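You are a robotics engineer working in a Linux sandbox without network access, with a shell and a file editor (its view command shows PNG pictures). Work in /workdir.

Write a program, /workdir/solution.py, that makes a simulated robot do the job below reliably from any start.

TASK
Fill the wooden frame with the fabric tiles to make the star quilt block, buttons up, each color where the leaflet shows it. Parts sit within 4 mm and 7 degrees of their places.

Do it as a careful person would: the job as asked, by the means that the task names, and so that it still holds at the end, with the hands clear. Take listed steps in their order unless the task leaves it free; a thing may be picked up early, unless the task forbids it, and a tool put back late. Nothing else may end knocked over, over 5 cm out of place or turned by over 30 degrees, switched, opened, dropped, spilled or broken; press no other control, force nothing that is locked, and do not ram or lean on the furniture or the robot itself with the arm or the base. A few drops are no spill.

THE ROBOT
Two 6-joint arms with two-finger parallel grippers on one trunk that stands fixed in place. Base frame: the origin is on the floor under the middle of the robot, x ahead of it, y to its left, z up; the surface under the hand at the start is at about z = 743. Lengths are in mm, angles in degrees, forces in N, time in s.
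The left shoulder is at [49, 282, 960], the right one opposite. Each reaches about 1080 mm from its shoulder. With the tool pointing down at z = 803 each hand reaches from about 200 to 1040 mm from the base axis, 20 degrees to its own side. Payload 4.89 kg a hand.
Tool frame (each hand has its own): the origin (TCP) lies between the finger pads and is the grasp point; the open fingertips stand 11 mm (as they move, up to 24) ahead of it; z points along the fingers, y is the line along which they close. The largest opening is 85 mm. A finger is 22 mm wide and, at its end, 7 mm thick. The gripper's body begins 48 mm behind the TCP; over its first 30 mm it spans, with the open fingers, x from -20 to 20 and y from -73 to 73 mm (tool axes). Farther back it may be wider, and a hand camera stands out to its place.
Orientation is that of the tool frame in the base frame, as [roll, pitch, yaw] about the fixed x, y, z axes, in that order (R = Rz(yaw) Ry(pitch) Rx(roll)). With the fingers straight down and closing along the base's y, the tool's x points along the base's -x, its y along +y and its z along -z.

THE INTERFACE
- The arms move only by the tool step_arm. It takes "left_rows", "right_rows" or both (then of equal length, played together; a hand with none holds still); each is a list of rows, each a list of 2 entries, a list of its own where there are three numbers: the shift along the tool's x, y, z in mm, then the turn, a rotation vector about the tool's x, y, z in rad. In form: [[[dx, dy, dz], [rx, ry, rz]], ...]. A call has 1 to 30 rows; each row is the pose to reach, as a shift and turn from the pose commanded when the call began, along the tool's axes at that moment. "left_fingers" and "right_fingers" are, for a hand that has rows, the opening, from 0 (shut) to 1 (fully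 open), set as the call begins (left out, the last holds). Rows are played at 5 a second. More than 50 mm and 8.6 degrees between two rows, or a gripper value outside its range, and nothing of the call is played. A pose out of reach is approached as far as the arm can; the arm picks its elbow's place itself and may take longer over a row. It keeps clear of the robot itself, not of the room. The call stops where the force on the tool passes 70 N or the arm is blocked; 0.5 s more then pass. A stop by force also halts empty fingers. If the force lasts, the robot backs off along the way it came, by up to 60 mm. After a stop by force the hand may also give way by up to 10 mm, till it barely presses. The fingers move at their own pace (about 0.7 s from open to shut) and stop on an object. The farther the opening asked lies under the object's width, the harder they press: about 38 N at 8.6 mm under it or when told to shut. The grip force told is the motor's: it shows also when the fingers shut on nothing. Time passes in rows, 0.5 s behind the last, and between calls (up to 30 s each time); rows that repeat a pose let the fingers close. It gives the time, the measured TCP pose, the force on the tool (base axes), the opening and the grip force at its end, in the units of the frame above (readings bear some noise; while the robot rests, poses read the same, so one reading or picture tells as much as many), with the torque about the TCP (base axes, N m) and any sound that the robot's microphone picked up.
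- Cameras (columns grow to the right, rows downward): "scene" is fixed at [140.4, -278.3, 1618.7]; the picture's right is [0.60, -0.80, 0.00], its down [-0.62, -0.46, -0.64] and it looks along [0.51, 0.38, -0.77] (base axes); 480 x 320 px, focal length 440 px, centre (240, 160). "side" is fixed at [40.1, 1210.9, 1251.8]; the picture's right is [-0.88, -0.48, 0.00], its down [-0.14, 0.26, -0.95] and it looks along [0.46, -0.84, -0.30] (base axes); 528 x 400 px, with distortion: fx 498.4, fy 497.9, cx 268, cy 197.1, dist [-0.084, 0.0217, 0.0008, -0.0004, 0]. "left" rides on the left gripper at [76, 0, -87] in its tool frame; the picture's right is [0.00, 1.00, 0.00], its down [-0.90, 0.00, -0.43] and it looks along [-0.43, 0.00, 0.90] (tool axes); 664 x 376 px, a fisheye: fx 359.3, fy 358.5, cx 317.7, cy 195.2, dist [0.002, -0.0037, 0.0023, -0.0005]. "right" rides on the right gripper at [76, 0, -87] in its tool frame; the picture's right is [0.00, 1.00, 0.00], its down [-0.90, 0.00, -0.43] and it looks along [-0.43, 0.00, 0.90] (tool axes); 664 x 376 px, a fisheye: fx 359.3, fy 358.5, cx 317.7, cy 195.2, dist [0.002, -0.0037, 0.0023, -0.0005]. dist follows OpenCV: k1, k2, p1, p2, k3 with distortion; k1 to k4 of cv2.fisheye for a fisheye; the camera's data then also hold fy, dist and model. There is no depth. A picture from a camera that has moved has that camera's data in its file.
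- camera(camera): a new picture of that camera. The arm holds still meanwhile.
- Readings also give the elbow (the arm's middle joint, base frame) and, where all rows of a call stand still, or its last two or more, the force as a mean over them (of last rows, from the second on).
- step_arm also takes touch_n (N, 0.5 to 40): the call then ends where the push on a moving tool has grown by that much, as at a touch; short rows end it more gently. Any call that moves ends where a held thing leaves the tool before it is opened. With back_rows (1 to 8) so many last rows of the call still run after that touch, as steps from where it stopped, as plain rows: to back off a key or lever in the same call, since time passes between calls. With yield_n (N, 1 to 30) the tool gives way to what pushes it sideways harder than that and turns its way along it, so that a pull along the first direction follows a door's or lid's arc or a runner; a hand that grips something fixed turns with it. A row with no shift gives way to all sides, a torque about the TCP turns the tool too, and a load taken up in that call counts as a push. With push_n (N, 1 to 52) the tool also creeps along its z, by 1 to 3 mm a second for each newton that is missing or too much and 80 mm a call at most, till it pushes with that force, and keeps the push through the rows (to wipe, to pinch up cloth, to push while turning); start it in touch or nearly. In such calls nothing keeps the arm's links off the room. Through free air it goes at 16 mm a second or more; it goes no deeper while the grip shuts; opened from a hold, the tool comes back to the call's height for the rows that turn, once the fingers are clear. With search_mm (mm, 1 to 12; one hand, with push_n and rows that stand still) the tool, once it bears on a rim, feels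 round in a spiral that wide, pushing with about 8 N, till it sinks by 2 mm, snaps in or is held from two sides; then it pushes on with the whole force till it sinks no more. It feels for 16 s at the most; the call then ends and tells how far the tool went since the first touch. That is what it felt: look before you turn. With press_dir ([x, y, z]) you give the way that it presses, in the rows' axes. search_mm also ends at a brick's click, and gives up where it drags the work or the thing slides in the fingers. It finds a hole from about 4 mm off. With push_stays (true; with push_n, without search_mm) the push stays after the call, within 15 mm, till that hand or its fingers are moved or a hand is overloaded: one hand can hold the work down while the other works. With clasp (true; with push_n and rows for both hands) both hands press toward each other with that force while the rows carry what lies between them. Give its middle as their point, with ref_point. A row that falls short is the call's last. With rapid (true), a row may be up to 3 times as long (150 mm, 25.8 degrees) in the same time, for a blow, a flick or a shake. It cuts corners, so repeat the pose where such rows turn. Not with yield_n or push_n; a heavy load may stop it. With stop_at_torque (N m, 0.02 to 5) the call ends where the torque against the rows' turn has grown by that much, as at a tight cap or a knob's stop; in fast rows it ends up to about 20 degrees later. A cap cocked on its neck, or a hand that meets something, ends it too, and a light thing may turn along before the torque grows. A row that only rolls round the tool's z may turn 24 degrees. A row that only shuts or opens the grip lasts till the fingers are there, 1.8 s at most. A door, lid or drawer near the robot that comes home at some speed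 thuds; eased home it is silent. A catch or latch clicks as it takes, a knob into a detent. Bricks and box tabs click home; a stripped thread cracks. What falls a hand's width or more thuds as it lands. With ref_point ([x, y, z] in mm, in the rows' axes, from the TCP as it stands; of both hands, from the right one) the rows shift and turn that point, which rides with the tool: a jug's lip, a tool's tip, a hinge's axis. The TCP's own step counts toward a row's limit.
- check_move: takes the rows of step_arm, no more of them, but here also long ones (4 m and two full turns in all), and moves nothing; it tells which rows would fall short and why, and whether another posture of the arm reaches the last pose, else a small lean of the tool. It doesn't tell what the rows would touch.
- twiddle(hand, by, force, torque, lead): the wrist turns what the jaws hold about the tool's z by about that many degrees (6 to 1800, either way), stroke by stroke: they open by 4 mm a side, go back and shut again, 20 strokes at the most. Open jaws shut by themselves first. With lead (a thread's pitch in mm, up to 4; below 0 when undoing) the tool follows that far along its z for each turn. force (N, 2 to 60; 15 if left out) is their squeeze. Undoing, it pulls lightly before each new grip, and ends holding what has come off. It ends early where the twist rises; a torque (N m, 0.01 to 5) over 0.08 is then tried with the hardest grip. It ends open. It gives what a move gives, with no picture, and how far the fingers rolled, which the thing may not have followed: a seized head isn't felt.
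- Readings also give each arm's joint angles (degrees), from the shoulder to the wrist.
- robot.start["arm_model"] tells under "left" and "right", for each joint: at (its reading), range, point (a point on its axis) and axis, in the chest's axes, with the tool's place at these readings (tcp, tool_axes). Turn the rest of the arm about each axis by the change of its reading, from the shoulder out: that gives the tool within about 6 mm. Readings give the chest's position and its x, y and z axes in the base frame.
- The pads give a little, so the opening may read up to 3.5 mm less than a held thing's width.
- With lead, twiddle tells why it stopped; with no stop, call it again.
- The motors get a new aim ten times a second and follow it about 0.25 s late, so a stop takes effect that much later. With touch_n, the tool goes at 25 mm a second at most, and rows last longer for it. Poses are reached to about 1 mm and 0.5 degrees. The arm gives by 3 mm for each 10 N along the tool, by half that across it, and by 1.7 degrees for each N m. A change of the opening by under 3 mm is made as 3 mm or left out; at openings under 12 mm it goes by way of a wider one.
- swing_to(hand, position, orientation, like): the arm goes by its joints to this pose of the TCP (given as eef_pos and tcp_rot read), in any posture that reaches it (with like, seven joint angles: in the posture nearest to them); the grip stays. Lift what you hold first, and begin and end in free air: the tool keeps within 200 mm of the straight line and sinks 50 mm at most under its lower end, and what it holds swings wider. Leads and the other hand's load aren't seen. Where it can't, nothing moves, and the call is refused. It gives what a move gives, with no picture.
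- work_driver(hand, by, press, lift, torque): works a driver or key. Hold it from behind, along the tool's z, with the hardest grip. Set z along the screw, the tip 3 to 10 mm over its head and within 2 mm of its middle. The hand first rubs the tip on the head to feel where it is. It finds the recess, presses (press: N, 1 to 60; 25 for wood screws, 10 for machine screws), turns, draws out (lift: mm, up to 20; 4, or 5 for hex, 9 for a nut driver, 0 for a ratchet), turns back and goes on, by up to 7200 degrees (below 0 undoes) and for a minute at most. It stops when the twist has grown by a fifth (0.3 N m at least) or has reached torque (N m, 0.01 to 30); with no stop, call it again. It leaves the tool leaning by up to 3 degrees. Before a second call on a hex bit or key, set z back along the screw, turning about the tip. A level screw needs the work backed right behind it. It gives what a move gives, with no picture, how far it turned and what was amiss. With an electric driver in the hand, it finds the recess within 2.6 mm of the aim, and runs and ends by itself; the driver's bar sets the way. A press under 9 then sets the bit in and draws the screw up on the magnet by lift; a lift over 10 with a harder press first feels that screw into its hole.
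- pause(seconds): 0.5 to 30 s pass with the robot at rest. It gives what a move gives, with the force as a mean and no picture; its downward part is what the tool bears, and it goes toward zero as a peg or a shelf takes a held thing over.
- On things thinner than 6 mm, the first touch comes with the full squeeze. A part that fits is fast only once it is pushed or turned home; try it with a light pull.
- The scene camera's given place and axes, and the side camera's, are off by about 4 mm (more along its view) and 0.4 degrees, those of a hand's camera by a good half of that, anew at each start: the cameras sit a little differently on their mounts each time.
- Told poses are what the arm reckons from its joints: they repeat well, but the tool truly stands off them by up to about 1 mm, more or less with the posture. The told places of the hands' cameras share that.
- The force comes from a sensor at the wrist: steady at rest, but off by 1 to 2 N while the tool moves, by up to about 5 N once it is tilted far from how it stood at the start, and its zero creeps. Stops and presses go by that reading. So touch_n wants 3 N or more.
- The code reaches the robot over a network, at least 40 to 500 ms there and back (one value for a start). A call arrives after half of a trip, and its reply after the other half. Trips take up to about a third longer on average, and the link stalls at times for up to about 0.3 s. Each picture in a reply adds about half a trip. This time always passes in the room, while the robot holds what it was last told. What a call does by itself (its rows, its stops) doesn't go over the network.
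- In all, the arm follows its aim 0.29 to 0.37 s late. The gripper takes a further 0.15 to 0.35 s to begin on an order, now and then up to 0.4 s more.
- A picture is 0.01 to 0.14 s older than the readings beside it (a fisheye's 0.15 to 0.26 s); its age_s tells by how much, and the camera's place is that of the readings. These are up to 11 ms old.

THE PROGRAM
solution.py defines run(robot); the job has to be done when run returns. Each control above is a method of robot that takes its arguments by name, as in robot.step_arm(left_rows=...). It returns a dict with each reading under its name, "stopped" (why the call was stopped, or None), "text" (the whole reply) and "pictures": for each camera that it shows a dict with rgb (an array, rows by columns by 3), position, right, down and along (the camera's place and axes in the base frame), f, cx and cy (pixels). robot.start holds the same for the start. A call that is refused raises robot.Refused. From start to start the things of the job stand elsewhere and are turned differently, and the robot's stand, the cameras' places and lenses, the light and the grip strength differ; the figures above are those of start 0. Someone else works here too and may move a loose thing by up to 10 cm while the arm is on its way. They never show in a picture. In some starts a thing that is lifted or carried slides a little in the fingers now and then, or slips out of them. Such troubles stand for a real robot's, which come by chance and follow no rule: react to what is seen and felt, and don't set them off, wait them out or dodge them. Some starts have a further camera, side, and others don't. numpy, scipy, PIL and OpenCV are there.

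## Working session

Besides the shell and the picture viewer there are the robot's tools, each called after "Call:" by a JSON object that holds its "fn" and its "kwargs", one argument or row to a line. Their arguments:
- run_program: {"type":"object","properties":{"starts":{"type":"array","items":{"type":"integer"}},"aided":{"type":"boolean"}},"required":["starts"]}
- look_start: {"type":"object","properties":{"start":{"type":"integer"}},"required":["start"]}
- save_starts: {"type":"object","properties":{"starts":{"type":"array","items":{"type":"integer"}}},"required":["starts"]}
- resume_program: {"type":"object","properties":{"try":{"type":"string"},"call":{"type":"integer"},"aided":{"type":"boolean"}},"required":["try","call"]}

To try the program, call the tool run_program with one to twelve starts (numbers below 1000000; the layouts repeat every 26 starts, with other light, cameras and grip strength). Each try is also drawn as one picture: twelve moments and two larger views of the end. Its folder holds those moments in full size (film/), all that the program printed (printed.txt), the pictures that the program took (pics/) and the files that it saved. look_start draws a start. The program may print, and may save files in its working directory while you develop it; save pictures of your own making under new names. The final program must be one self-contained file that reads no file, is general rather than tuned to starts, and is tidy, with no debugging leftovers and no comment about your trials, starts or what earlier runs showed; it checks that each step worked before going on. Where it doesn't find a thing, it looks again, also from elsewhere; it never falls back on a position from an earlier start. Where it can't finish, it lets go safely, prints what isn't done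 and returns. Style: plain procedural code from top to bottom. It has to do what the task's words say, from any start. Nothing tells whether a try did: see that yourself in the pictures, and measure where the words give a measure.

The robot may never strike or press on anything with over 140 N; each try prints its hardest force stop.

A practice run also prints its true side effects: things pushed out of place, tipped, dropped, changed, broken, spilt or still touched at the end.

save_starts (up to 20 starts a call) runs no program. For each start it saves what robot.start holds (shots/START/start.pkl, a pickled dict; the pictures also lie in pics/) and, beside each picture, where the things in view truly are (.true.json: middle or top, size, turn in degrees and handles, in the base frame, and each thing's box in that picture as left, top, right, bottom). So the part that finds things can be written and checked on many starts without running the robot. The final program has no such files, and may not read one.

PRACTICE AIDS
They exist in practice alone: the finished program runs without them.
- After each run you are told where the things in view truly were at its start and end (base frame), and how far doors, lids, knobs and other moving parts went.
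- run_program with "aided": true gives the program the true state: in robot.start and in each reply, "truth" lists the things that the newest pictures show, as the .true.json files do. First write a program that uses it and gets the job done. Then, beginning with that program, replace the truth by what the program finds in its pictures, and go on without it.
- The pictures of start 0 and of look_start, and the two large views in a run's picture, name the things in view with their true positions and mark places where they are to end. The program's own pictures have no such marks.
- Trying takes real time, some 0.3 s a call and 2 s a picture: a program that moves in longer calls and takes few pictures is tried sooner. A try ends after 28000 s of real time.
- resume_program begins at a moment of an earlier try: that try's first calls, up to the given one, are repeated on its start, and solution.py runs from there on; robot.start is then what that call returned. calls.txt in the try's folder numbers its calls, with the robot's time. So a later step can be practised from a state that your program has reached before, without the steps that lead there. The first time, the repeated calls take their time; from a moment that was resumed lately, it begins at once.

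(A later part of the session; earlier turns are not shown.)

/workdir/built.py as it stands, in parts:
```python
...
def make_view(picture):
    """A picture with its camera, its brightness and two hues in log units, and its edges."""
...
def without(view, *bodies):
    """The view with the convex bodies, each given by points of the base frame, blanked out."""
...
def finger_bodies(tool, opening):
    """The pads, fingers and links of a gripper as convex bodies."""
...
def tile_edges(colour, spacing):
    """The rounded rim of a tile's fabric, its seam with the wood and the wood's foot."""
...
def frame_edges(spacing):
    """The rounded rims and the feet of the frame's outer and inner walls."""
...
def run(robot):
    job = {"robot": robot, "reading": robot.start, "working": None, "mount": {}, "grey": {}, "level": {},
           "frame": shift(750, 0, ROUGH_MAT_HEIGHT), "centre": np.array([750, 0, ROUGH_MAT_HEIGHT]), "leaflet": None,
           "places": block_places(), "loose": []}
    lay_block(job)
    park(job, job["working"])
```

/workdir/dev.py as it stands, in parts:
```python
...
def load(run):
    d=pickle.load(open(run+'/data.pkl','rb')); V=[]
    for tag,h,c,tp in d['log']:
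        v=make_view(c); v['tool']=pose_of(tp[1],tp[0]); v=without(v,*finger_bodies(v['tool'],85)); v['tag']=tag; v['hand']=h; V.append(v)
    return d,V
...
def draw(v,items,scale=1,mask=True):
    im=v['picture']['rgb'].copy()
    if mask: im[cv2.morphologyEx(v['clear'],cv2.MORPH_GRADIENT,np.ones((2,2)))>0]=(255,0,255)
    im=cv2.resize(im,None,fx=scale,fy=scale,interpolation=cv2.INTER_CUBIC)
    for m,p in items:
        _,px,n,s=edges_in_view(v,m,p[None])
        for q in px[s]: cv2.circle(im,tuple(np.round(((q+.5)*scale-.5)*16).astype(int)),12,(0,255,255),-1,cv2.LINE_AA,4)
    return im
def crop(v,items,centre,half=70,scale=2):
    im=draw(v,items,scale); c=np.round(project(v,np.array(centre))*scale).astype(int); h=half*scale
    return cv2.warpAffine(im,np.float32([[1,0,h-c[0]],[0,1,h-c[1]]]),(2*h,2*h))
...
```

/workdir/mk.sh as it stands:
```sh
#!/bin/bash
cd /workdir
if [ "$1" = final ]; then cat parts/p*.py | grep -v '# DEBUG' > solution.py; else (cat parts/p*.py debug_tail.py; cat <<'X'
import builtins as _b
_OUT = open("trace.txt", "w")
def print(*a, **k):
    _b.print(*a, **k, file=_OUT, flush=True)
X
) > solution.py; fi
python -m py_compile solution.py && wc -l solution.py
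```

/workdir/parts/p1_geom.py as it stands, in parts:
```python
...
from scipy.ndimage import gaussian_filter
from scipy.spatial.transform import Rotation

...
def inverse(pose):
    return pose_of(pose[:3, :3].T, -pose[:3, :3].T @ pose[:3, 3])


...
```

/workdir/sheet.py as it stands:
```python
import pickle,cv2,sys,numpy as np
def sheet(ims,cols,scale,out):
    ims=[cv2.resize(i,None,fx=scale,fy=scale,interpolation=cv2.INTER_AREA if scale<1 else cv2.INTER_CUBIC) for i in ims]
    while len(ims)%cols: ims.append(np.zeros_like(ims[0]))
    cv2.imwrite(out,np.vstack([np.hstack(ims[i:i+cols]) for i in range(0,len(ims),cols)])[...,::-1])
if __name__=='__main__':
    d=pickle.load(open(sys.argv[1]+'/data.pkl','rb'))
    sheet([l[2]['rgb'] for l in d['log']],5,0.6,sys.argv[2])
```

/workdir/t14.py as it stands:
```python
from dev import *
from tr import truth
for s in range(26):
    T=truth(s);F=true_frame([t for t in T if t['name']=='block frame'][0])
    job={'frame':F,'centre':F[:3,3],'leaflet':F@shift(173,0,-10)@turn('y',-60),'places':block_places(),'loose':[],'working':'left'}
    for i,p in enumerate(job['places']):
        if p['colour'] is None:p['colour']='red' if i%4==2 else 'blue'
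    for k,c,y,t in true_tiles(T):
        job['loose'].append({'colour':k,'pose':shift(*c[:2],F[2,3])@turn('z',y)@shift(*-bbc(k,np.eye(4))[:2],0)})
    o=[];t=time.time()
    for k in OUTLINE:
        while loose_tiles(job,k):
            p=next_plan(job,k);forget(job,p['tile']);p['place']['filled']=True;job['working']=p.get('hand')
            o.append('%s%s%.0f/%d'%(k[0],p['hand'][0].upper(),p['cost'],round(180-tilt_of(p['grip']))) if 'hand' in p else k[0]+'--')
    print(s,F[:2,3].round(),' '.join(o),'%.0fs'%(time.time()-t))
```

```bash
cd /workdir && sed -i 's/^from scipy.spatial.transform/from scipy.optimize import linear_sum_assignment\nfrom scipy.spatial.transform/' parts/p1_geom.py && ./mk.sh && wc -l parts/* && python t14.py
```

```text
1175 solution.py
   94 parts/p1_geom.py
  230 parts/p2_view.py
  223 parts/p3_find.py
  125 parts/p4_plan.py
   88 parts/p5_move.py
  188 parts/p6_scene.py
  196 parts/p7_work.py
 1144 total
0 [705. 153.] gL0/0 gL0/0 gL0/0 gR0/0 cR0/0 cL0/0 cL0/0 cL0/0 rL2/0 rL2/0 rR2/0 rR2/0 bL2/0 bL2/0 yL0/0 2s
1 [765. 278.] gL0/0 gL0/0 gL0/0 gL1/9 cL0/0 cL0/0 cL0/0 cL1/0 rL2/0 rL2/0 rL2/0 rL3/9 bL2/0 bL2/0 yL0/0 2s
2 [870.  69.] gL0/0 gL3/9 gR0/0 gL6/18 cL0/0 cL5/18 cR1/0 cR5/9 rR5/9 rL2/0 rL2/9 rL5/9 bL2/0 bR2/9 yL3/9 2s
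3 [752.  -9.] gL0/0 gL0/0 gL1/0 gR0/0 cR0/0 cR0/0 cL0/0 cL0/0 rL2/0 rR2/0 rR2/0 rR2/0 bR2/0 bL2/0 yL1/0 2s
4 [818. 127.] gL0/0 gL0/0 gL2/9 gR0/0 cL0/0 cL1/0 cL1/0 cR5/9 rR3/9 rL2/0 rL2/0 rL2/0 bL2/0 bR2/9 yL0/0 2s
5 [801. 228.] gL0/0 gL0/0 gL0/0 gR1/9 cL0/0 cL0/0 cL1/0 cL2/9 rL2/0 rL2/0 rL2/0 rR4/9 bL2/0 bL2/0 yL1/9 2s
6 [847. 139.] gL0/0 gL2/9 gL3/9 gR0/0 cL0/0 cL0/0 cL2/9 cR7/18 rR3/9 rL2/0 rL3/0 rL3/0 bL2/0 bL3/9 yL3/9 2s
7 [793.  46.] gL0/0 gL2/9 gR0/0 gR0/0 cR0/0 cR2/9 cL0/0 cL1/0 rL2/0 rL2/0 rR2/0 rR2/0 bR2/0 bL2/0 yL1/0 2s
8 [760. 156.] gL0/0 gL0/0 gR0/0 gR1/9 cR2/9 cL0/0 cL0/0 cL1/0 rL2/0 rL2/0 rL2/0 rR2/0 bR2/0 bL2/0 yL0/0 2s
9 [724. 161.] gL0/0 gL0/0 gL0/0 gR0/0 cR0/0 cL0/0 cL0/0 cL0/0 rL2/0 rL2/0 rL2/0 rR2/0 bL2/0 bL2/0 yL0/0 2s
10 [775. 117.] gL0/0 gL0/0 gL0/0 gR1/0 cR2/9 cL0/0 cL0/0 cL0/0 rL2/0 rL2/0 rL2/0 rR2/9 bR2/0 bL2/0 yL0/0 2s
11 [843. 190.] gL0/0 gL1/9 gL2/9 gR2/9 cL0/0 cL0/0 cL1/9 cL7/18 rL2/0 rL2/0 rL2/0 rR6/9 bL2/0 bL2/9 yL1/9 2s
12 [775. 238.] gL0/0 gL0/0 gL0/0 gR1/0 cL0/0 cL0/0 cL0/0 cL1/9 rL2/0 rL2/0 rL2/0 rR3/9 bL2/0 bL2/0 yL0/0 2s
13 [791. 286.] gL0/0 gL0/0 gL0/0 gL1/0 cL0/0 cL0/0 cL0/0 cL1/9 rL2/0 rL2/0 rL2/0 rL4/9 bL2/0 bL2/0 yL1/0 2s
14 [757. 127.] gL0/0 gL0/0 gL0/0 gR0/0 cR0/0 cR2/9 cL0/0 cL0/0 rL2/0 rL2/0 rL2/0 rR2/0 bR2/0 bL2/0 yL0/0 2s
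15 [772. 102.] gL0/0 gL0/0 gL0/0 gR0/0 cR0/0 cR2/0 cL0/0 cL1/0 rL2/0 rL2/0 rR2/0 rR2/9 bR2/0 bL2/0 yL0/0 2s
16 [743. 261.] gL0/0 gL0/0 gL0/0 gL0/0 cL0/0 cL0/0 cL0/0 cL0/0 rL2/0 rL2/0 rL2/0 rR3/9 bL2/0 bL2/0 yL0/0 2s
17 [774. 148.] gL0/0 gL0/0 gL0/0 gR0/0 cR1/0 cL0/0 cL0/0 cL0/0 rL2/0 rL2/0 rL2/0 rR2/0 bL2/0 bL2/0 yL1/9 2s
18 [817. 182.] gL0/0 gL0/0 gL1/0 gR2/0 cL0/0 cL0/0 cL0/0 cL5/18 rL2/0 rL2/0 rL2/0 rR3/9 bL2/0 bL2/0 yL1/0 2s
19 [759. 173.] gL0/0 gL0/0 gL0/0 gR0/0 cL0/0 cL0/0 cL0/0 cL2/9 rL2/0 rL2/0 rL3/0 rR2/0 bL2/0 bL2/0 yL0/0 2s
20 [744. 168.] gL0/0 gL0/0 gL0/0 gR0/0 cR2/9 cL0/0 cL0/0 cL0/0 rL2/0 rL2/0 rL2/0 rR2/0 bL2/0 bL2/0 yL0/0 2s
21 [834.  -1.] gL0/0 gL3/9 gR0/0 gR1/9 cR0/0 cR3/9 cL0/0 cL0/0 rL2/0 rL4/9 rR2/0 rR2/9 bR2/0 bL2/0 yL2/9 2s
22 [749. 302.] gL0/0 gL0/0 gL0/0 gL0/0 cL0/0 cL0/0 cL0/0 cL1/0 rL2/0 rL2/0 rL2/0 rL2/9 bL2/0 bL2/0 yL0/0 2s
23 [808. 161.] gL0/0 gL0/0 gL1/0 gR0/0 cR4/9 cL0/0 cL0/0 cL0/0 rL2/0 rL2/0 rL2/0 rR3/9 bL2/9 bL2/0 yL0/0 2s
24 [706. 159.] gL0/0 gL0/0 gL0/0 gR0/0 cR0/0 cR0/0 cL0/0 cL0/0 rL2/0 rL2/0 rL2/0 rR2/0 bL2/0 bL2/0 yL0/0 2s
25 [778. 186.] gL0/0 gL0/0 gL0/0 gR0/0 cL0/0 cL0/0 cL0/0 cL2/9 rL2/0 rL2/0 rL2/0 rR2/0 bL2/0 bL2/0 yL1/9 2s
```

Call:
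{"fn": "run_program", "kwargs": {
  "starts": [26,28,48]
}}

```text
start 26: the program ran to its end; ended at 751 s after 435 calls; force stops 0; side effects: none; picture: runs/006_start26/film.png
truly, at the start (base frame, mm): block frame middle [705.0, 153.0, 752.0], turned -92.0 degrees; large square tile middle [843.0, 428.0, 756.0], turned -5.0 degrees; small square tile middle [812.0, 317.0, 756.0], turned -86.0 degrees; small square tile middle [727.0, 415.0, 756.0], turned 27.0 degrees; small square tile middle [548.0, -8.0, 754.0], turned 145.0 degrees; small square tile middle [722.0, -183.0, 756.0], turned -99.0 degrees; large triangle tile middle [539.0, 374.0, 749.0], turned 6.0 degrees; large triangle tile middle [706.0, 506.0, 756.0], turned 3.0 degrees; large triangle tile middle [802.0, -41.0, 756.0], turned -89.0 degrees; large triangle tile middle [614.0, -213.0, 756.0], turned -104.0 degrees; small triangle tile middle [745.0, 322.0, 756.0], turned 3.0 degrees; small triangle tile middle [519.0, -106.0, 746.0], turned -91.0 degrees; small triangle tile middle [782.0, -110.0, 756.0], turned 80.0 degrees; small triangle tile middle [671.0, -88.0, 756.0], turned -12.0 degrees; small triangle tile middle [531.0, 308.0, 746.0], turned 141.0 degrees; small triangle tile middle [736.0, -23.0, 756.0], turned -98.0 degrees
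truly, at the end (base frame, mm): block frame middle [705.0, 153.0, 752.0], turned -92.0 degrees; large square tile middle [705.0, 154.0, 764.0], turned -2.0 degrees; small square tile middle [640.0, 224.0, 764.0], turned -93.0 degrees; small square tile middle [771.0, 83.0, 764.0], turned -2.0 degrees; small square tile middle [776.0, 219.0, 764.0], turned 177.0 degrees; small square tile middle [635.0, 88.0, 764.0], turned -92.0 degrees; large triangle tile middle [637.0, 157.0, 764.0], turned 88.0 degrees; large triangle tile middle [708.0, 222.0, 764.0], turned -2.0 degrees; large triangle tile middle [703.0, 85.0, 764.0], turned 178.0 degrees; large triangle tile middle [773.0, 151.0, 764.0], turned -92.0 degrees; small triangle tile middle [686.0, 223.0, 764.0], turned -2.0 degrees; small triangle tile middle [774.0, 174.0, 764.0], turned -93.0 degrees; small triangle tile middle [725.0, 84.0, 764.0], turned 178.0 degrees; small triangle tile middle [636.0, 133.0, 764.0], turned 88.0 degrees; small triangle tile middle [731.0, 221.0, 764.0], turned 88.0 degrees; small triangle tile middle [679.0, 87.0, 764.0], turned -92.0 degrees

start 28: the program ran to its end; ended at 1343 s after 693 calls; force stops 0; side effects: none; picture: runs/006_start28/film.png
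truly, at the start (base frame, mm): block frame middle [870.0, 69.0, 758.0], turned -97.0 degrees; large square tile middle [998.0, 340.0, 762.0], turned -140.0 degrees; small square tile middle [989.0, 223.0, 762.0], turned -91.0 degrees; small square tile middle [842.0, 408.0, 762.0], turned -115.0 degrees; small square tile middle [773.0, -133.0, 762.0], turned 35.0 degrees; small square tile middle [824.0, -297.0, 762.0], turned -48.0 degrees; large triangle tile middle [688.0, 264.0, 752.0], turned 5.0 degrees; large triangle tile middle [706.0, 388.0, 752.0], turned -90.0 degrees; large triangle tile middle [950.0, -133.0, 762.0], turned -94.0 degrees; large triangle tile middle [656.0, -285.0, 752.0], turned 118.0 degrees; small triangle tile middle [923.0, 233.0, 762.0], turned -2.0 degrees; small triangle tile middle [683.0, -33.0, 752.0], turned -33.0 degrees; small triangle tile middle [925.0, -200.0, 762.0], turned 75.0 degrees; small triangle tile middle [625.0, -165.0, 752.0], turned 78.0 degrees; small triangle tile middle [866.0, 285.0, 762.0], turned -89.0 degrees; small triangle tile middle [886.0, -110.0, 762.0], turned -103.0 degrees
truly, at the end (base frame, mm): block frame middle [870.0, 69.0, 758.0], turned -97.0 degrees; large square tile middle [870.0, 68.0, 770.0], turned 173.0 degrees; small square tile middle [945.0, 128.0, 770.0], turned -97.0 degrees; small square tile middle [810.0, 145.0, 770.0], turned -97.0 degrees; small square tile middle [794.0, 9.0, 770.0], turned 83.0 degrees; small square tile middle [929.0, -7.0, 770.0], turned -7.0 degrees; large triangle tile middle [878.0, 136.0, 770.0], turned -7.0 degrees; large triangle tile middle [583.0, 107.0, 752.0], turned -90.0 degrees; large triangle tile middle [950.0, -133.0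, 762.0], turned -94.0 degrees; large triangle tile middle [656.0, -285.0, 752.0], turned 118.0 degrees; small triangle tile middle [854.0, 139.0, 770.0], turned -6.0 degrees; small triangle tile middle [940.0, 83.0, 770.0], turned -97.0 degrees; small triangle tile middle [799.0, 54.0, 770.0], turned 82.0 degrees; small triangle tile middle [885.0, -2.0, 770.0], turned 173.0 degrees; small triangle tile middle [900.0, 133.0, 770.0], turned 83.0 degrees; small triangle tile middle [838.0, 4.0, 770.0], turned -97.0 degrees

start 48: the program ran to its end; ended at 604 s after 329 calls; force stops 0; side effects: none; picture: runs/006_start48/film.png
truly, at the start (base frame, mm): block frame middle [749.0, 302.0, 763.0], turned -84.0 degrees; large square tile middle [854.0, 587.0, 766.0], turned 103.0 degrees; small square tile middle [866.0, 466.0, 766.0], turned -159.0 degrees; small square tile middle [582.0, 616.0, 766.0], turned -156.0 degrees; small square tile middle [570.0, 401.0, 761.0], turned 168.0 degrees; small square tile middle [785.0, -47.0, 766.0], turned 23.0 degrees; large triangle tile middle [629.0, 490.0, 766.0], turned 92.0 degrees; large triangle tile middle [725.0, 566.0, 766.0], turned 172.0 degrees; large triangle tile middle [872.0, 123.0, 766.0], turned -81.0 degrees; large triangle tile middle [619.0, 18.0, 761.0], turned -125.0 degrees; small triangle tile middle [765.0, 474.0, 766.0], turned 11.0 degrees; small triangle tile middle [714.0, 83.0, 766.0], turned 123.0 degrees; small triangle tile middle [862.0, 52.0, 766.0], turned 88.0 degrees; small triangle tile middle [617.0, 104.0, 766.0], turned -87.0 degrees; small triangle tile middle [557.0, 506.0, 761.0], turned 26.0 degrees; small triangle tile middle [804.0, 131.0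, 766.0], turned -90.0 degrees
truly, at the end (base frame, mm): block frame middle [749.0, 302.0, 763.0], turned -84.0 degrees; large square tile middle [750.0, 302.0, 774.0], turned 96.0 degrees; small square tile middle [823.0, 241.0, 774.0], turned -174.0 degrees; small square tile middle [810.0, 376.0, 774.0], turned -174.0 degrees; small square tile middle [675.0, 363.0, 774.0], turned -174.0 degrees; small square tile middle [688.0, 227.0, 774.0], turned 5.0 degrees; large triangle tile middle [681.0, 295.0, 774.0], turned 96.0 degrees; large triangle tile middle [756.0, 234.0, 774.0], turned -174.0 degrees; large triangle tile middle [742.0, 369.0, 774.0], turned 6.0 degrees; large triangle tile middle [817.0, 308.0, 774.0], turned -84.0 degrees; small triangle tile middle [719.0, 367.0, 774.0], turned 6.0 degrees; small triangle tile middle [779.0, 236.0, 774.0], turned -174.0 degrees; small triangle tile middle [685.0, 272.0, 774.0], turned 96.0 degrees; small triangle tile middle [814.0, 332.0, 774.0], turned -84.0 degrees; small triangle tile middle [820.0, 286.0, 774.0], turned 5.0 degrees; small triangle tile middle [679.0, 318.0, 774.0], turned -175.0 degrees
```

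View /workdir/runs/006_start26/film.png

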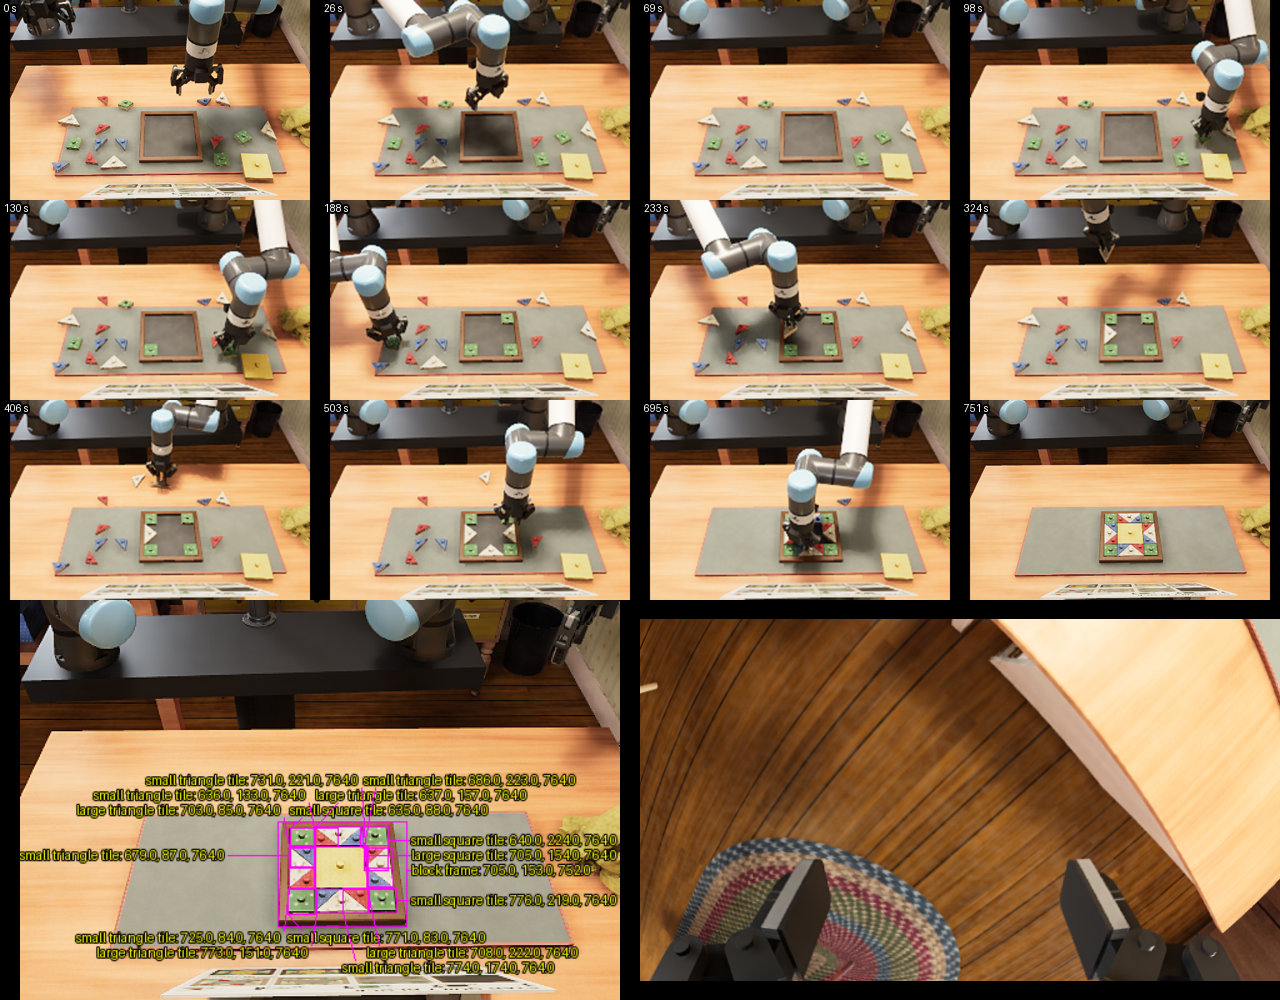

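```bash
cd /workdir && ls runs/006_start26 && cat runs/006_start26/printed.txt | head -3; cut -c1-150 runs/006_start26/trace.txt | head -150
```

```text
calls.txt
film
film.png
log.pkl
pics
printed.txt
solution.py
trace.txt
  #0  #1  #2  #3calibrate left [705.1 153.1 742.5] -2.21 0.95
  #4  #5  #6  #7calibrate right [704.  152.9 741.6] -2.36 1.0
  #8  #9leaflet 0.88 [ 0.17 -0.2   0.17 -0.22  0.16 -0.21  0.16 -0.22] 176.0
  #10  #11  #12  #13  #14  #15  #16  #17  #18  #19  #20  #21  found green [  30. -335.   -0.] 0 0.77
  found green [-146. -168.    0.] 19 0.74
  found green [ 12. 262.   0.] 0 0.74
  found green [102. 169.   0.] 0 0.72
  found cream [ -73. -370.    0.] 0 0.96
  found cream [-13. 356.   2.] 3 0.93
  found cream [-173.  220.   -5.] 12 0.87
  found cream [ 108. -190.    0.] 0 0.84
  found red [ -34. -250.    0.] 0 0.91
  found red [  95. -270.    0.] 0 0.89
  found red [ 26. 161.   0.] 0 0.88
  found red [-185. -258.  -10.] 0 0.85
  found blue [-166.  149.  -10.] 0 0.91
  found blue [ 120. -366.   -0.] 0 0.87
  found blue [  31. -250.    0.] 0 0.84
  found blue [  30. -165.    0.] 0 0.79
  found yellow [129. 281.   0.] 0 0.81
84 green left 0.0 [ 12. 262.   0.] 0 to [ 68. -68.] lean 0
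  #22  before grip 0.86
  gripped 13.6 [ 0.5 -0.5 -0. ]
  #23  held [ 0.1 -0.1  0.   0.   0.   0.5] [-0.1  0.4  0.9  0.7  0.9  0.1] [0.9  0.89]
  frame [0.8  0.13 0.12] 0.84
  lowered [ 0.4 -0.1  2.9] None
  slid [-0.6  0.7  2.9] None
  down [-0.6  1.  -0.7] stopped in row 5 (left hand): the force on the tool changed by as much as was asked; the commanded pose now lies on the row's 
  #24  sits green [ 0.  -0.   0.2] 0.98 0.25 0.25
112 green left 0.0 [101. 168.  -1.] 0 to [-67.  68.] lean 0
  #25  before grip -0.01
  #26  #27  #28  found green [ 66. 199.   0.] 0 0.84
123 green left 0.0 [ 66. 199.   0.] 0 to [-67.  68.] lean 0
  #29  before grip 0.8
  gripped 14.0 [ 0.7  0.6 -0.5]
  #30  held [-0.   0.6 -0.  -0.   0.   0.5] [-0.   0.3 -0.2 -1.6  0.2  0.6] [0.91 0.88]
  frame [ 0.44  0.1  -0.02] 0.98
  lowered [0.  0.1 2. ] None
  slid [ 0.1 -0.1  1.5] None
  down [-0.  -0.   0.3] stopped in row 4 (left hand): the force on the tool changed by as much as was asked; the commanded pose now lies on the row's 
  #31  sits green [ 0.4 -0.6 -0.2] 1.04 0.26 0.26
145 green left 0.6 [-148. -168.   -1.] 19 to [68. 67.] lean 0
  #32  #33  #34  found green [-147. -168.   -2.] 18 0.85
154 green left 0.5 [-147. -168.   -2.] 18 to [68. 67.] lean 0
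  #35  before grip 0.78
  gripped 14.0 [ 1.1 -0.  -1. ]
  #36  held [-0.6  0.1  0.  -0.  -0.   0.4] [ 0.3 -0.   1.1 -0.2 -1.9  0.4] [0.92 0.95]
  frame [-0.08  0.1  -0.02] 1.0
  lowered [-0.2 -0.1  2.7] None
  slid [-0.6 -0.4  2.9] None
  down [-0.5 -0.2  0.4] stopped in row 4 (left hand): the force on the tool changed by as much as was asked; the commanded pose now lies on the row's 
  #37  sits green [ 0.2 -0.8  0. ] 1.0 0.26 0.26
177 green right 0.0 [  29. -335.   -1.] 0 to [-68. -67.] lean 0
  #38  before grip 0.84
  gripped 14.0 [-0.1  0.2 -0.2]
  #39  held [ 0.1  0.2  0.   0.  -0.  -3.9] [ 0.4  0.2  0.4  0.1 -1.  -3.9] [0.86 0.81]
  frame [ 1.05 -0.26 -0.13] 0.74
  lowered [ 0.2 -0.5  2.4] None
  slid [ 0.5 -0.2  2.5] None
  down [ 0.5 -0.1  0.2] stopped in row 4 (right hand): the force on the tool changed by as much as was asked; the commanded pose now lies on the row's
  #40  sits green [ 0.6 -0.2 -0.3] 0.94 0.22 0.23
203 cream right 0.5 [ 106. -190.    0.] 0 to [  0. -71.] lean 0
  #41  before grip 0.88
  gripped 13.6 [-0.1 -0.9 -0.6]
  #42  held [-0.3  1.1 -0.   0.   0.  -0.3] [-1.8 -0.  -2.5 -2.5  0.7 -0.6] [0.64 0.8 ]
  frame [-1.62  0.11  0.21] 1.03
  lowered [ 0.   0.1 11.4] stopped in row 9 (right hand): the force on the tool changed by as much as was asked; the commanded pose now lies on the ro
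  #43  held [ 0.1  0.4  0.  -0.   0.   0. ] [ 0.3 -1.3  1.7 -7.3 -6.3 -0.5] [0.6  0.59]
  frame [-0.6  -0.15 -0.07] 1.06
  lowered [ 0.8  0.6 13.2] stopped in row 8 (right hand): the force on the tool changed by as much as was asked; the commanded pose now lies on the ro
  #44  held [ 0.3  0.6 -0.  -0.  -0.   1.6] [  2.2  -1.7   3.1  -8.5 -12.2   0.1] [0.63 0.55]
  frame [ 0.26  0.2  -0.01] 1.06
  lowered [-0.1 -0.2  7.1] stopped in row 10 (right hand): the force on the tool changed by as much as was asked; the commanded pose now lies on the r
  #45  #46  #47  #48  found cream [-298. -106.  -10.] 0 0.9
254 cream right 0.1 [-298. -106.  -10.] 0 to [  0. -71.] lean 0
  #49  before grip 0.94
  gripped 14.0 [0.1 0.  0.1]
  #50  held [-0.3 -0.1  0.  -0.  -0.1  0.6] [ -1.5  -2.7   0.5  -9.4 -13.7   0.6] [0.76 0.68]
  frame [-0.05 -0.12  0.06] 1.04
  lowered [-0.4 -0.1  2.3] None
  slid [0.9 0.1 2.7] None
  down [-0.1  0.1 -0.1] stopped in row 5 (right hand): the force on the tool changed by as much as was asked; the commanded pose now lies on the row's
  #51  sits cream [ 0.4 -0.2  0.3] 1.07 -0.06 0.63
276 cream left 0.0 [-13. 356.   2.] 3 to [ 0. 71.] lean 0
  #52  #53  #54  found cream [-12. 356.   0.] 0 0.92
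289 cream left 0.0 [-12. 356.   0.] 0 to [ 0. 71.] lean 0
  #55  before grip 0.88
  gripped 14.0 [-0.7  0.2 -0.1]
  #56  held [ 1.6 -0.   0.  -0.   0.  -0.2] [ 2.9 -1.4  2.5 -6.9 13.7 -0.9] [0.78 0.81]
  frame [ 1.19  0.41 -0.04] 1.01
  #57  held [ 0.3 -0.2 -0.  -0.   0.   0.3] [ 0.7 -0.7 -0.5  0.3  0.3 -0. ] [0.82 0.64]
  frame [-0.37 -0.25  0.08] 1.05
  lowered [ 0.   0.5 16.9] stopped in row 7 (left hand): the force on the tool changed by as much as was asked; the commanded pose now lies on the row
  #58  held [-0.1 -0.  -0.  -0.   0.   0.4] [ 0.2 -0.7 -1.1 -1.4 -1.7  0.2] [0.84 0.61]
  frame [ 0.28 -0.1   0.03] 1.05
  lowered [-0.2 -0.2 12.7] stopped in row 8 (left hand): the force on the tool changed by as much as was asked; the commanded pose now lies on the row
  #59  held [-0.3  0.  -0.  -0.   0.   0.6] [-0.2 -0.5 -0.3 -1.1 -1.2  0.4] [0.85 0.6 ]
  frame [ 0.02 -0.11 -0.03] 1.04
  lowered [-0.8  0.2 14.2] stopped in row 8 (left hand): the force on the tool changed by as much as was asked; the commanded pose now lies on the row
  #60  #61  #62  #63  found cream [-300. -129.  -10.] 0 0.89
343 cream left 0.1 [ -75. -370.   -1.] 0 to [71. -0.] lean 0
  #64  before grip 0.76
  gripped 14.0 [-0.2 -0.7 -0. ]
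  #65  held [-0.1  0.7  0.  -0.1  0.   0.5] [  1.2   2.2   3.5 -16.3  -5.6  -0.5] [0.72 0.72]
  frame [-0.47  0.35 -0.1 ] 0.88
  #66  held [ 0.1 -0.   0.  -0.  -0.  -0.2] [-1.6 -1.   0.4 -4.3  6.3  4.7] [0.74 0.69]
  frame [ 0.27 -0.32  0.15] 1.0
  lowered [ 0.1  0.1 10.7] stopped in row 9 (left hand): the force on the tool changed by as much as was asked; the commanded pose now lies on the row
  #67  held [ 0.1 -0.3  0.  -0.  -0.   1. ] [-0.6 -0.4  0.9 -0.9  3.1  4.9] [0.73 0.61]
  frame [0.1  0.26 0.01] 1.02
  lowered [-0.9 -0.3 10.4] stopped in row 9 (left hand): the force on the tool changed by as much as was asked; the commanded pose now lies on the row
  #68  held [ 0.2 -0.3  0.  -0.   0.   0.7] [-1.5 -0.9  0.4 -5.1  6.8  3.9] [0.64 0.54]
  frame [-0.12  0.01 -0.06] 1.04
  lowered [ 0.  -0.4 10.2] stopped in row 9 (left hand): the force on the tool changed by as much as was asked; the commanded pose now lies on the row
  #69  #70  #71  #72  found cream [-273.  -24.  -10.] 0 0.89
398 cream left 0.0 [-273.  -24.  -10.] 0 to [71. -0.] lean 0
  #73  before grip 0.84
  gripped 14.0 [0.  0.4 0.2]
  #74  held [ 0.   0.7  0.  -0.1  0.   0.2] [  0.3   2.    2.9 -15.6  -1.4  -0.1] [0.71 0.63]
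  frame [-0.32 -0.16 -0.03] 0.9
  lowered [0.2 0.1 1.9] None
  slid [-0.2  0.1  2. ] None
  down [-0.2 -0.2  0.2] stopped in row 5 (left hand): the force on the tool changed by as much as was asked; the commanded pose now lies on the row's 
  #75  sits cream [-0.1 -1.  -0. ] 0.96 0.07 0.67
420 cream left 0.2 [-173.  220.   -6.] 12 to [ 0. 71.] lean 0
  #76  #77  #78  found cream [-173.  218.   -2.] 9 0.8
428 cream left 0.1 [-173.  218.   -2.] 9 to [ 0. 71.] lean 0
  #79  before grip 0.76
  gripped 14.4 [ 0.5  0.1 -0.9]
  #80  held [ 1.9 -1.3 -0.   0.  -0.  -0.9] [-0.1 -2.5  0.  -8.6 10.7 -3.6] [0.63 0.52]
  frame [ 0.65  0.13 -0.1 ] 0.96
  lowered [-1.   0.2 10.7] stopped in row 9 (left hand): the force on the tool changed by as much as was asked; the commanded pose now lies on the row
  #81  held [-0.1  1.2 -0.  -0.  -0.  -0.5] [-1.4 -1.5 -0.3 -8.8  9.   1.5] [0.61 0.79]
  frame [-0.08  0.08  0.  ] 1.03
  #82  held [ 0.1 -0.2  0.  -0.   0.   0. ] [-1.8  0.7  3.1  2.   1.1  0.1] [0.75 0.71]
  frame [0.14 0.02 0.11] 1.04
  lowered [-0.6 -0.9 18.1] stopped in row 7 (left hand): the force on the tool changed by as much as was asked; the commanded pose now lies on the row
  #83  held [-2.6  0.4  0.   0.   0.   1.6] [-3.3  0.4 -0.5  0.8  3.2  1.7] [0.87 0.87]
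  frame [-0.04  0.16  0.04] 1.04
  lowered [-0.9 -0.1 11.4] stopped in row 9 (left hand): the force on the tool changed by as much as was asked; the commanded pose now lies on the row
  #84  #85  #86  #87  found cream [-314.   -7.  -10.] 0 0.84
481 cream left 0.0 [-300. -130.  -10.] 0 to [ 0. 71.] lean 0
  #88  before grip 0.82
  gripped 14.0 [ 0.3 -0.5 -0.4]
  #89  held [ 0.7 -0.1  0.  -0.   0.   0. ] [ 1.5 -1.9 -1.3 -0.2  1.2 -7. ] [0.81 0.29]
  frame [ 0.07  0.05 -0.05] 1.03
  lowered [-0.3 -0.2  2.4] None
  slid [-0.3 -0.5  2.3] None
  down [-0.1 -0.5  0.6] stopped in row 4 (left hand): the force on the tool changed by as much as was asked; the commanded pose now lies on the row's 
  #90  sits cream [-0.7 -0.1 -0.4] 1.02 0.2 0.56
```

```bash
cd /workdir && cat >> dev.py <<'E'
def logged(run):
    if not run.startswith('runs'): run=sorted(glob.glob('runs/*_start'+run))[-1]
    return pickle.load(open(run+'/log.pkl','rb'))
def view_of(e):
    p=dict(e['picture']);p['rgb']=cv2.imdecode(p['rgb'],1);v=make_view(p);v.update(pose=e['pose'],tool=e['tool'],grey=e['grey'])
    return without(v,*finger_bodies(e['tool'],e['width']))
E
cat > t15.py <<'E'
from dev import *
L=logged('26')['log'];ims=[]
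for i in (41,42,43,55,56,57,64,65,66):
    e=L[i];v=view_of(e);l=e['loc'];p=l['tile']['pose'] if 'tile' in l else e['tool']@inverse(l['grip'])
    ims.append(draw(v,[(tile_edges(l['colour'],3),p),(frame_edges(6),e['frame'])]))
sheet(ims,3,1,'v/a.png')
E
python t15.py; grep -v "^  down\|^  slid\|found" runs/006_start28/trace.txt | cut -c1-100 | sed -n 30,70p
```

```text
  #36  held [ 0.9 -0.5 -0.   0.   0.   0.1] [ 0.8 -0.7  1.3  1.   2.9 -0.4] [0.77 0.73]
  frame [ 0.14 -1.54  0.03] 1.07
  lowered [0.5 0.3 2. ] None
  #37  sits green [ 0.4 -0.8 -0.5] 0.91 0.27 0.27
215 cream left 0.2 [-206.  177.   -8.] 3 to [ 0. 71.] lean 0
224 cream left 0.2 [-205.  177.  -10.] 0 to [ 0. 71.] lean 0
  #41  before grip 0.91
  gripped 14.0 [ 0.5  0.3 -0.6]
  #42  held [ 0.4  0.1  0.  -0.   0.1 -0.2] [ 1.3 -2.5 -0.3 -8.8 14.3 -0.5] [0.87 0.65]
  frame [0.19 0.64 0.06] 1.14
  lowered [-0.7  0.6  2.7] None
  #43  sits cream [-1.3  0.1 -0.2] 1.02 0.2 0.53
248 cream left 4.8 [-198.  297.   -7.] 0 to [71. -0.] lean 18
257 cream left 4.8 [-197.  298.  -10.] 0 to [71. -0.] lean 18
  #47  before grip 0.7
  gripped 13.7 [-0.4 -0.3  0.6]
  #48  held [ 0.2  0.7  0.  -0.   0.  -0.7] [ 0.  -1.5  1.2 -8.8  4.2 -3.7] [0.46 0.39]
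297 cream left 4.8 [-280.   11.  -10.] 0 to [71. -0.] lean 18
  #53  before grip 0.69
  gripped 13.7 [ 0.1 -0.1 -0.2]
320 cream left 5.4 [70. -7. 12.] 9 to [71. -0.] lean 18
  #57  before grip 0.77
  gripped 13.7 [-0.  -0.1  0.7]
  #58  held [-0.4  0.9 -0.   0.   0.  -0.3] [ 0.8  3.9  4.3 -1.3 -0.1 -0.7] [0.4  0.41]
357 cream left 4.8 [-283.    8.  -10.] 0 to [71. -0.] lean 18
  #63  before grip 0.76
  gripped 13.7 [ 0.4 -0.6  0.8]
  #64  held [ 0.   0.1  0.  -0.   0.  -0.1] [ 1.4  1.7  3.9 -4.9 -1.9  2.8] [0.43 0.21]
396 cream left 4.8 [-310.  -62.  -10.] 0 to [71. -0.] lean 18
  #69  before grip 0.73
  gripped 13.7 [-0.2 -0.1  0.6]
  #70  held [ 0.1  0.6 -0.  -0.   0.  -0.1] [ 2.5 -1.7  1.1 -1.2  1.6  0.1] [0.45 0.2 ]
436 cream left 4.8 [-280.    9.  -10.] 0 to [71. -0.] lean 18
  #75  before grip 0.71
  gripped 13.7 [0.4 0.8 0.2]
  #76  held [-0.1 -0.6  0.  -0.   0.  -0.5] [ 0.   0.9  2.8 -1.9  2.1 -1.2] [0.32 0.25]
476 cream left 4.8 [-279.    5.  -10.] 0 to [71. -0.] lean 18
  #81  before grip 0.71
  gripped 13.7 [ 0.5 -0.1 -0.6]
  #82  held [-0.   0.2  0.  -0.   0.  -0.5] [ 0.8  1.4  2.7 -2.7  0.3  0.3] [0.45 0.26]
515 cream left 4.8 [-279.    9.  -10.] 0 to [71. -0.] lean 18
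```

View /workdir/v/a.png

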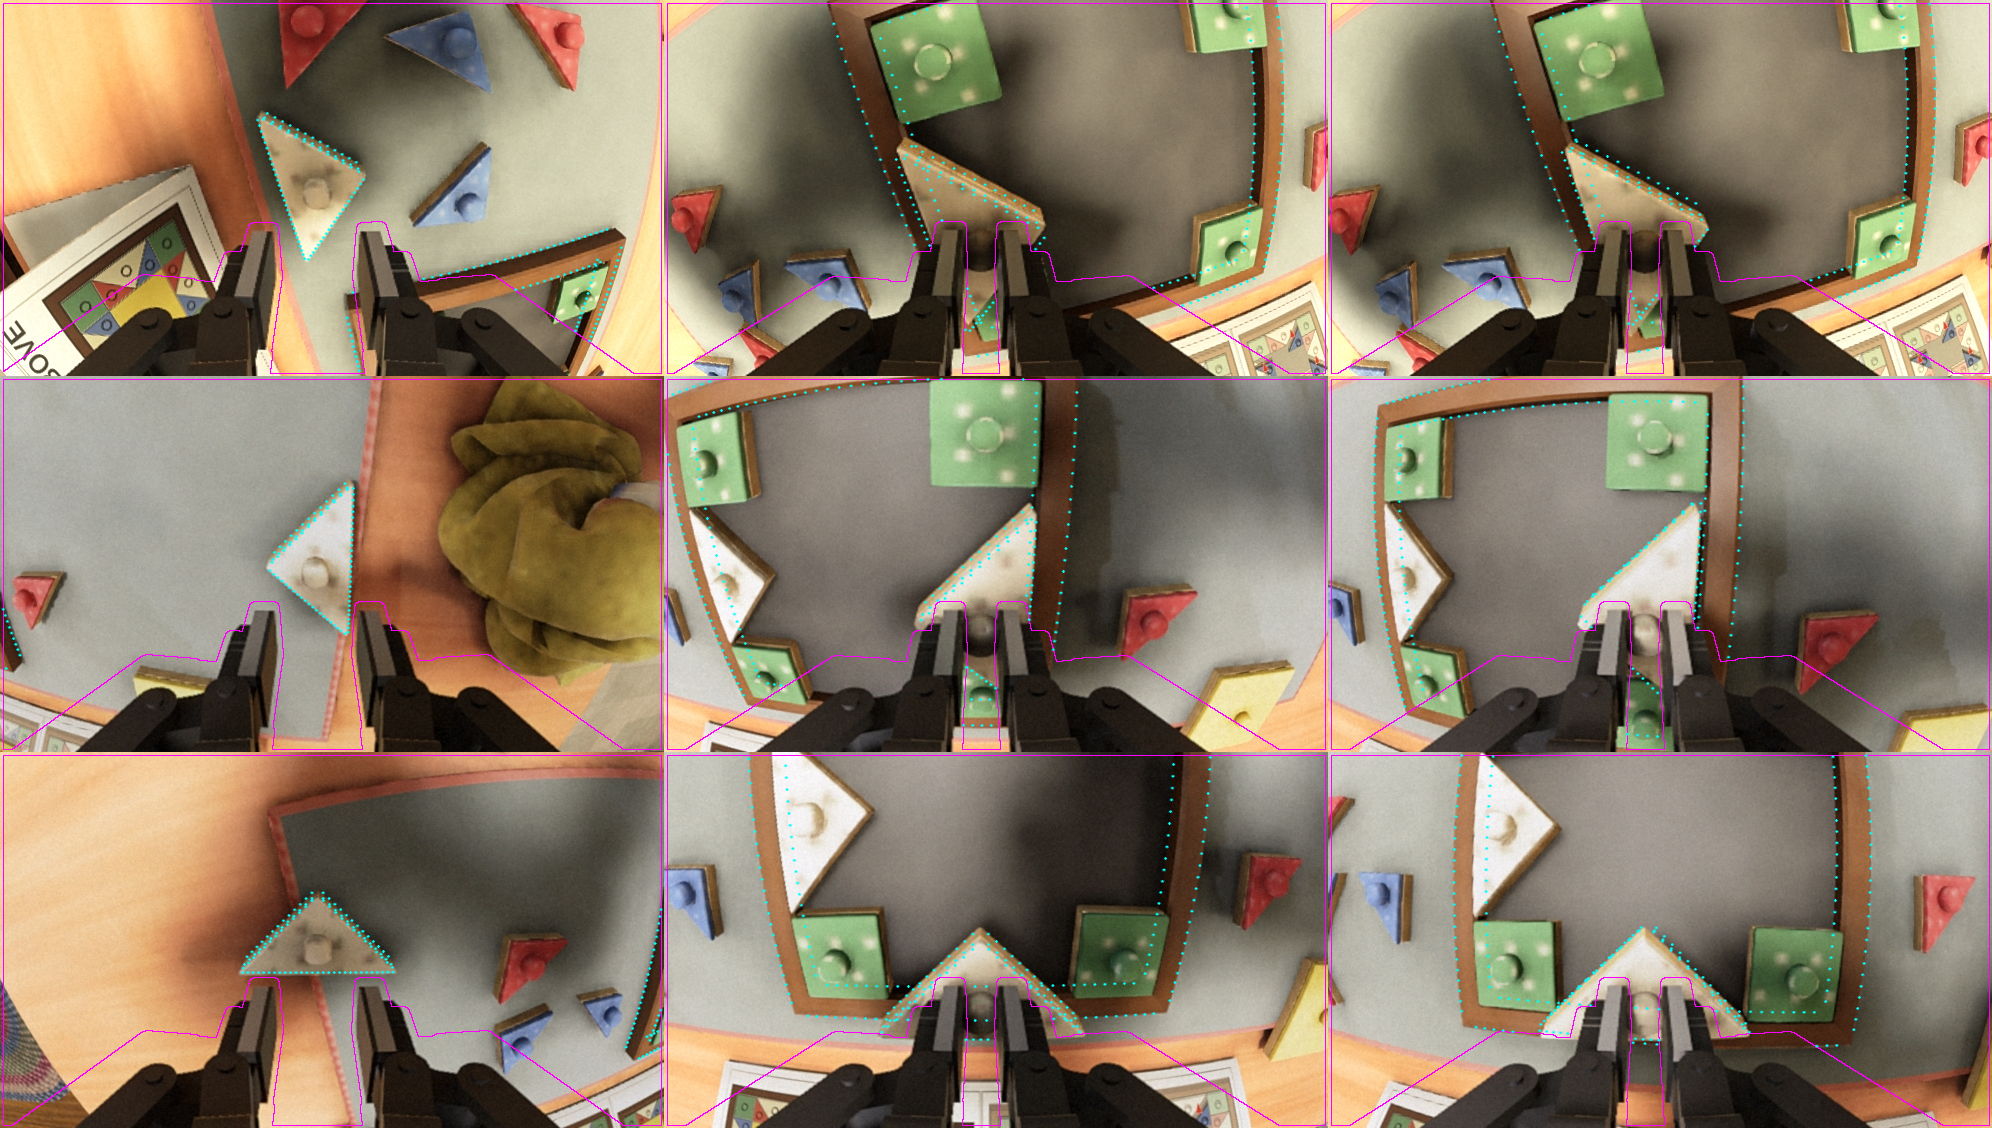

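```bash
cd /workdir && cat > t15.py <<'E'
from dev import *
ims=[]
for r,I in (('26',(42,56,65,89)),('28',(48,76,42,53))):
  L=logged(r)['log']
  for i in I:
    e=L[i];v=view_of(e);l=e['loc'];p=l['tile']['pose'] if 'tile' in l else e['tool']@inverse(l['grip'])
    ims.append(crop(v,[(tile_edges(l['colour'],3),p)],p[:3,3],120,2))
sheet(ims,4,1,'v/a.png')
E
python t15.py; grep -h "held" runs/006_start48/trace.txt | cut -c1-100; grep -h -A3 "#53 " runs/006_start28/trace.txt; grep -n "left the\|leav\|slip" runs/006_*/calls.txt | cut -c1-300 | head; grep -h "frame \[" runs/006_*/trace.txt | awk '{print $NF}' | sort -n | head -5;  grep -h "before grip" runs/006_*/trace.txt | awk '{print $NF}' | sort -n | head -8; tail -19 runs/006_start28/trace.txt
```

```text
  #23  held [ 0.1 -0.1  0.   0.   0.  -0.2] [ 0.1  0.3  0.4  0.9  0.3 -0.4] [0.96 0.91]
  #26  held [ 0.8  0.   0.   0.  -0.   0.7] [ 1.2  0.4  0.7  1.4 -0.6  0.2] [0.96 0.93]
  #29  held [-0.3  0.4  0.   0.   0.   0.1] [-0.8  0.5  0.9  0.2  0.9  0. ] [0.86 0.82]
  #35  held [ 0.3 -0.3  0.  -0.   0.   0.5] [ 1.  -1.   1.4 -0.5 -1.5  0.1] [0.92 0.85]
  #38  held [ 0.  -0.5  0.   0.   0.  -0.4] [ 0.1 -1.2  1.6  1.3  0.3 -0.2] [0.77 0.76]
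  #41  held [-2.1 -1.  -0.   0.  -0.  -0.1] [-1.8 -1.1 -0.1 -7.2 -3.7 -0.5] [0.86 0.84]
  #44  held [ 1.2  0.6  0.  -0.   0.   0.1] [ 1.6  0.9  0.9 -1.1 -0.6  0.4] [0.83 0.78]
  #50  held [-0.   0.1  0.   0.  -0.   1.4] [ 0.6  0.7  1.  -6.8  7.2 -0.7] [0.69 0.57]
  #53  held [-0.7  0.3 -0.   0.  -0.  -0.3] [-0.7  0.1  0.5  0.6 -1.5 -0.3] [0.98 0.93]
  #56  held [ 0.8  0.   0.   0.  -0.  -0.1] [ 1.   0.4  0.4  0.9 -0.6 -0.2] [0.99 0.95]
  #59  held [ 0.6  0.3  0.   0.  -0.   0.2] [ 1.4  1.4  2.  -1.3 -0.3  1. ] [0.91 0.85]
  #65  held [-0.8 -0.4 -0.  -0.  -0.  -0.2] [  0.3   0.1  -0.8   5.7   0.5 -19.3] [0.25 0.97]
  #66  held [-0.   0.   0.   0.   0.  -0.1] [ 0.2 -0.6  1.6  0.1 -1.4 -0.6] [0.94 0.9 ]
  #69  held [-0.7  1.1  0.  -0.   0.  -0.5] [-1.1  1.3  1.5 -1.7  0.6 -0.8] [0.85 0.84]
  #75  held [-0.1  0.1  0.  -0.   0.   0.2] [-0.2 -0.2  0.2 -1.4  0.4  0.1] [1.01 0.96]
  #81  held [-1.1  0.1 -0.   0.  -0.  -0.6] [-0.6  0.   0.2  0.6 -3.5 -1.6] [0.85 0.86]
  #89  held [-0.5 -0.6  0.  -0.   0.   0. ] [-0.4 -0.5  2.7  0.  -4.3  5.4] [0.85 0.45]
  #92  held [-0.  -0.9  0.   0.   0.   0.3] [-0.  -0.9  0.3  0.2  0.5  0.4] [0.85 0.79]
  #53  before grip 0.69
  gripped 13.7 [ 0.1 -0.1 -0.2]
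  #54  #55  #56  found cream [70. -7. 12.] 9 0.86
320 cream left 5.4 [70. -7. 12.] 9 to [71. -0.] lean 18
0.73
0.73
0.73
0.74
0.82
-0.01
-0.01
0.04
0.67
0.67
0.69
0.69
0.69
  #231  #232  #233  frame [ 0.06 -0.15 -0.08] 1.03
  sits green [ 1.1 -1.   0.1] 1.02 0.23 0.19
  sits cream [-0.4 -0.2 -0.1] 0.61 -0.28 -0.15
  sits red [-1.1  0.7 -0. ] 0.79 0.29 0.26
  sits blue [ 0.4  0.3 -0.4] 0.87 0.41 0.3
  sits green [ 0.3  0.4 -0. ] 0.73 0.26 0.24
  sits cream [-1.5  0.9 -0. ] 0.39 -0.3 -0.15
  sits red [-0.6  0.4  0.1] 0.66 0.42 0.29
  sits blue [ 0.4 -1.8  0.3] 0.65 0.07 -0.02
  sits green [ 0.3 -0.8  0.1] 0.9 0.29 0.28
  sits cream [-1.  -1.  -0.1] 0.99 0.04 0.6
  sits red [-0.7  0.8  0.3] 0.76 0.48 0.42
  sits blue [ 0.7 -0.  -0.2] 0.81 0.46 0.39
  sits green [ 0.8 -0.4 -0.2] 0.91 0.23 0.23
  sits cream [-0.4  0.2  0.9] 0.49 -0.17 -0.03
  sits red [-0.9  0.6 -1.4] 0.85 0.29 0.3
  sits blue [ 0.6 -0.4 -0. ] 0.82 0.46 0.41
  sits yellow [ 0.8 -1.1  0.1] 0.98 0.28 0.21
cpu 146
```

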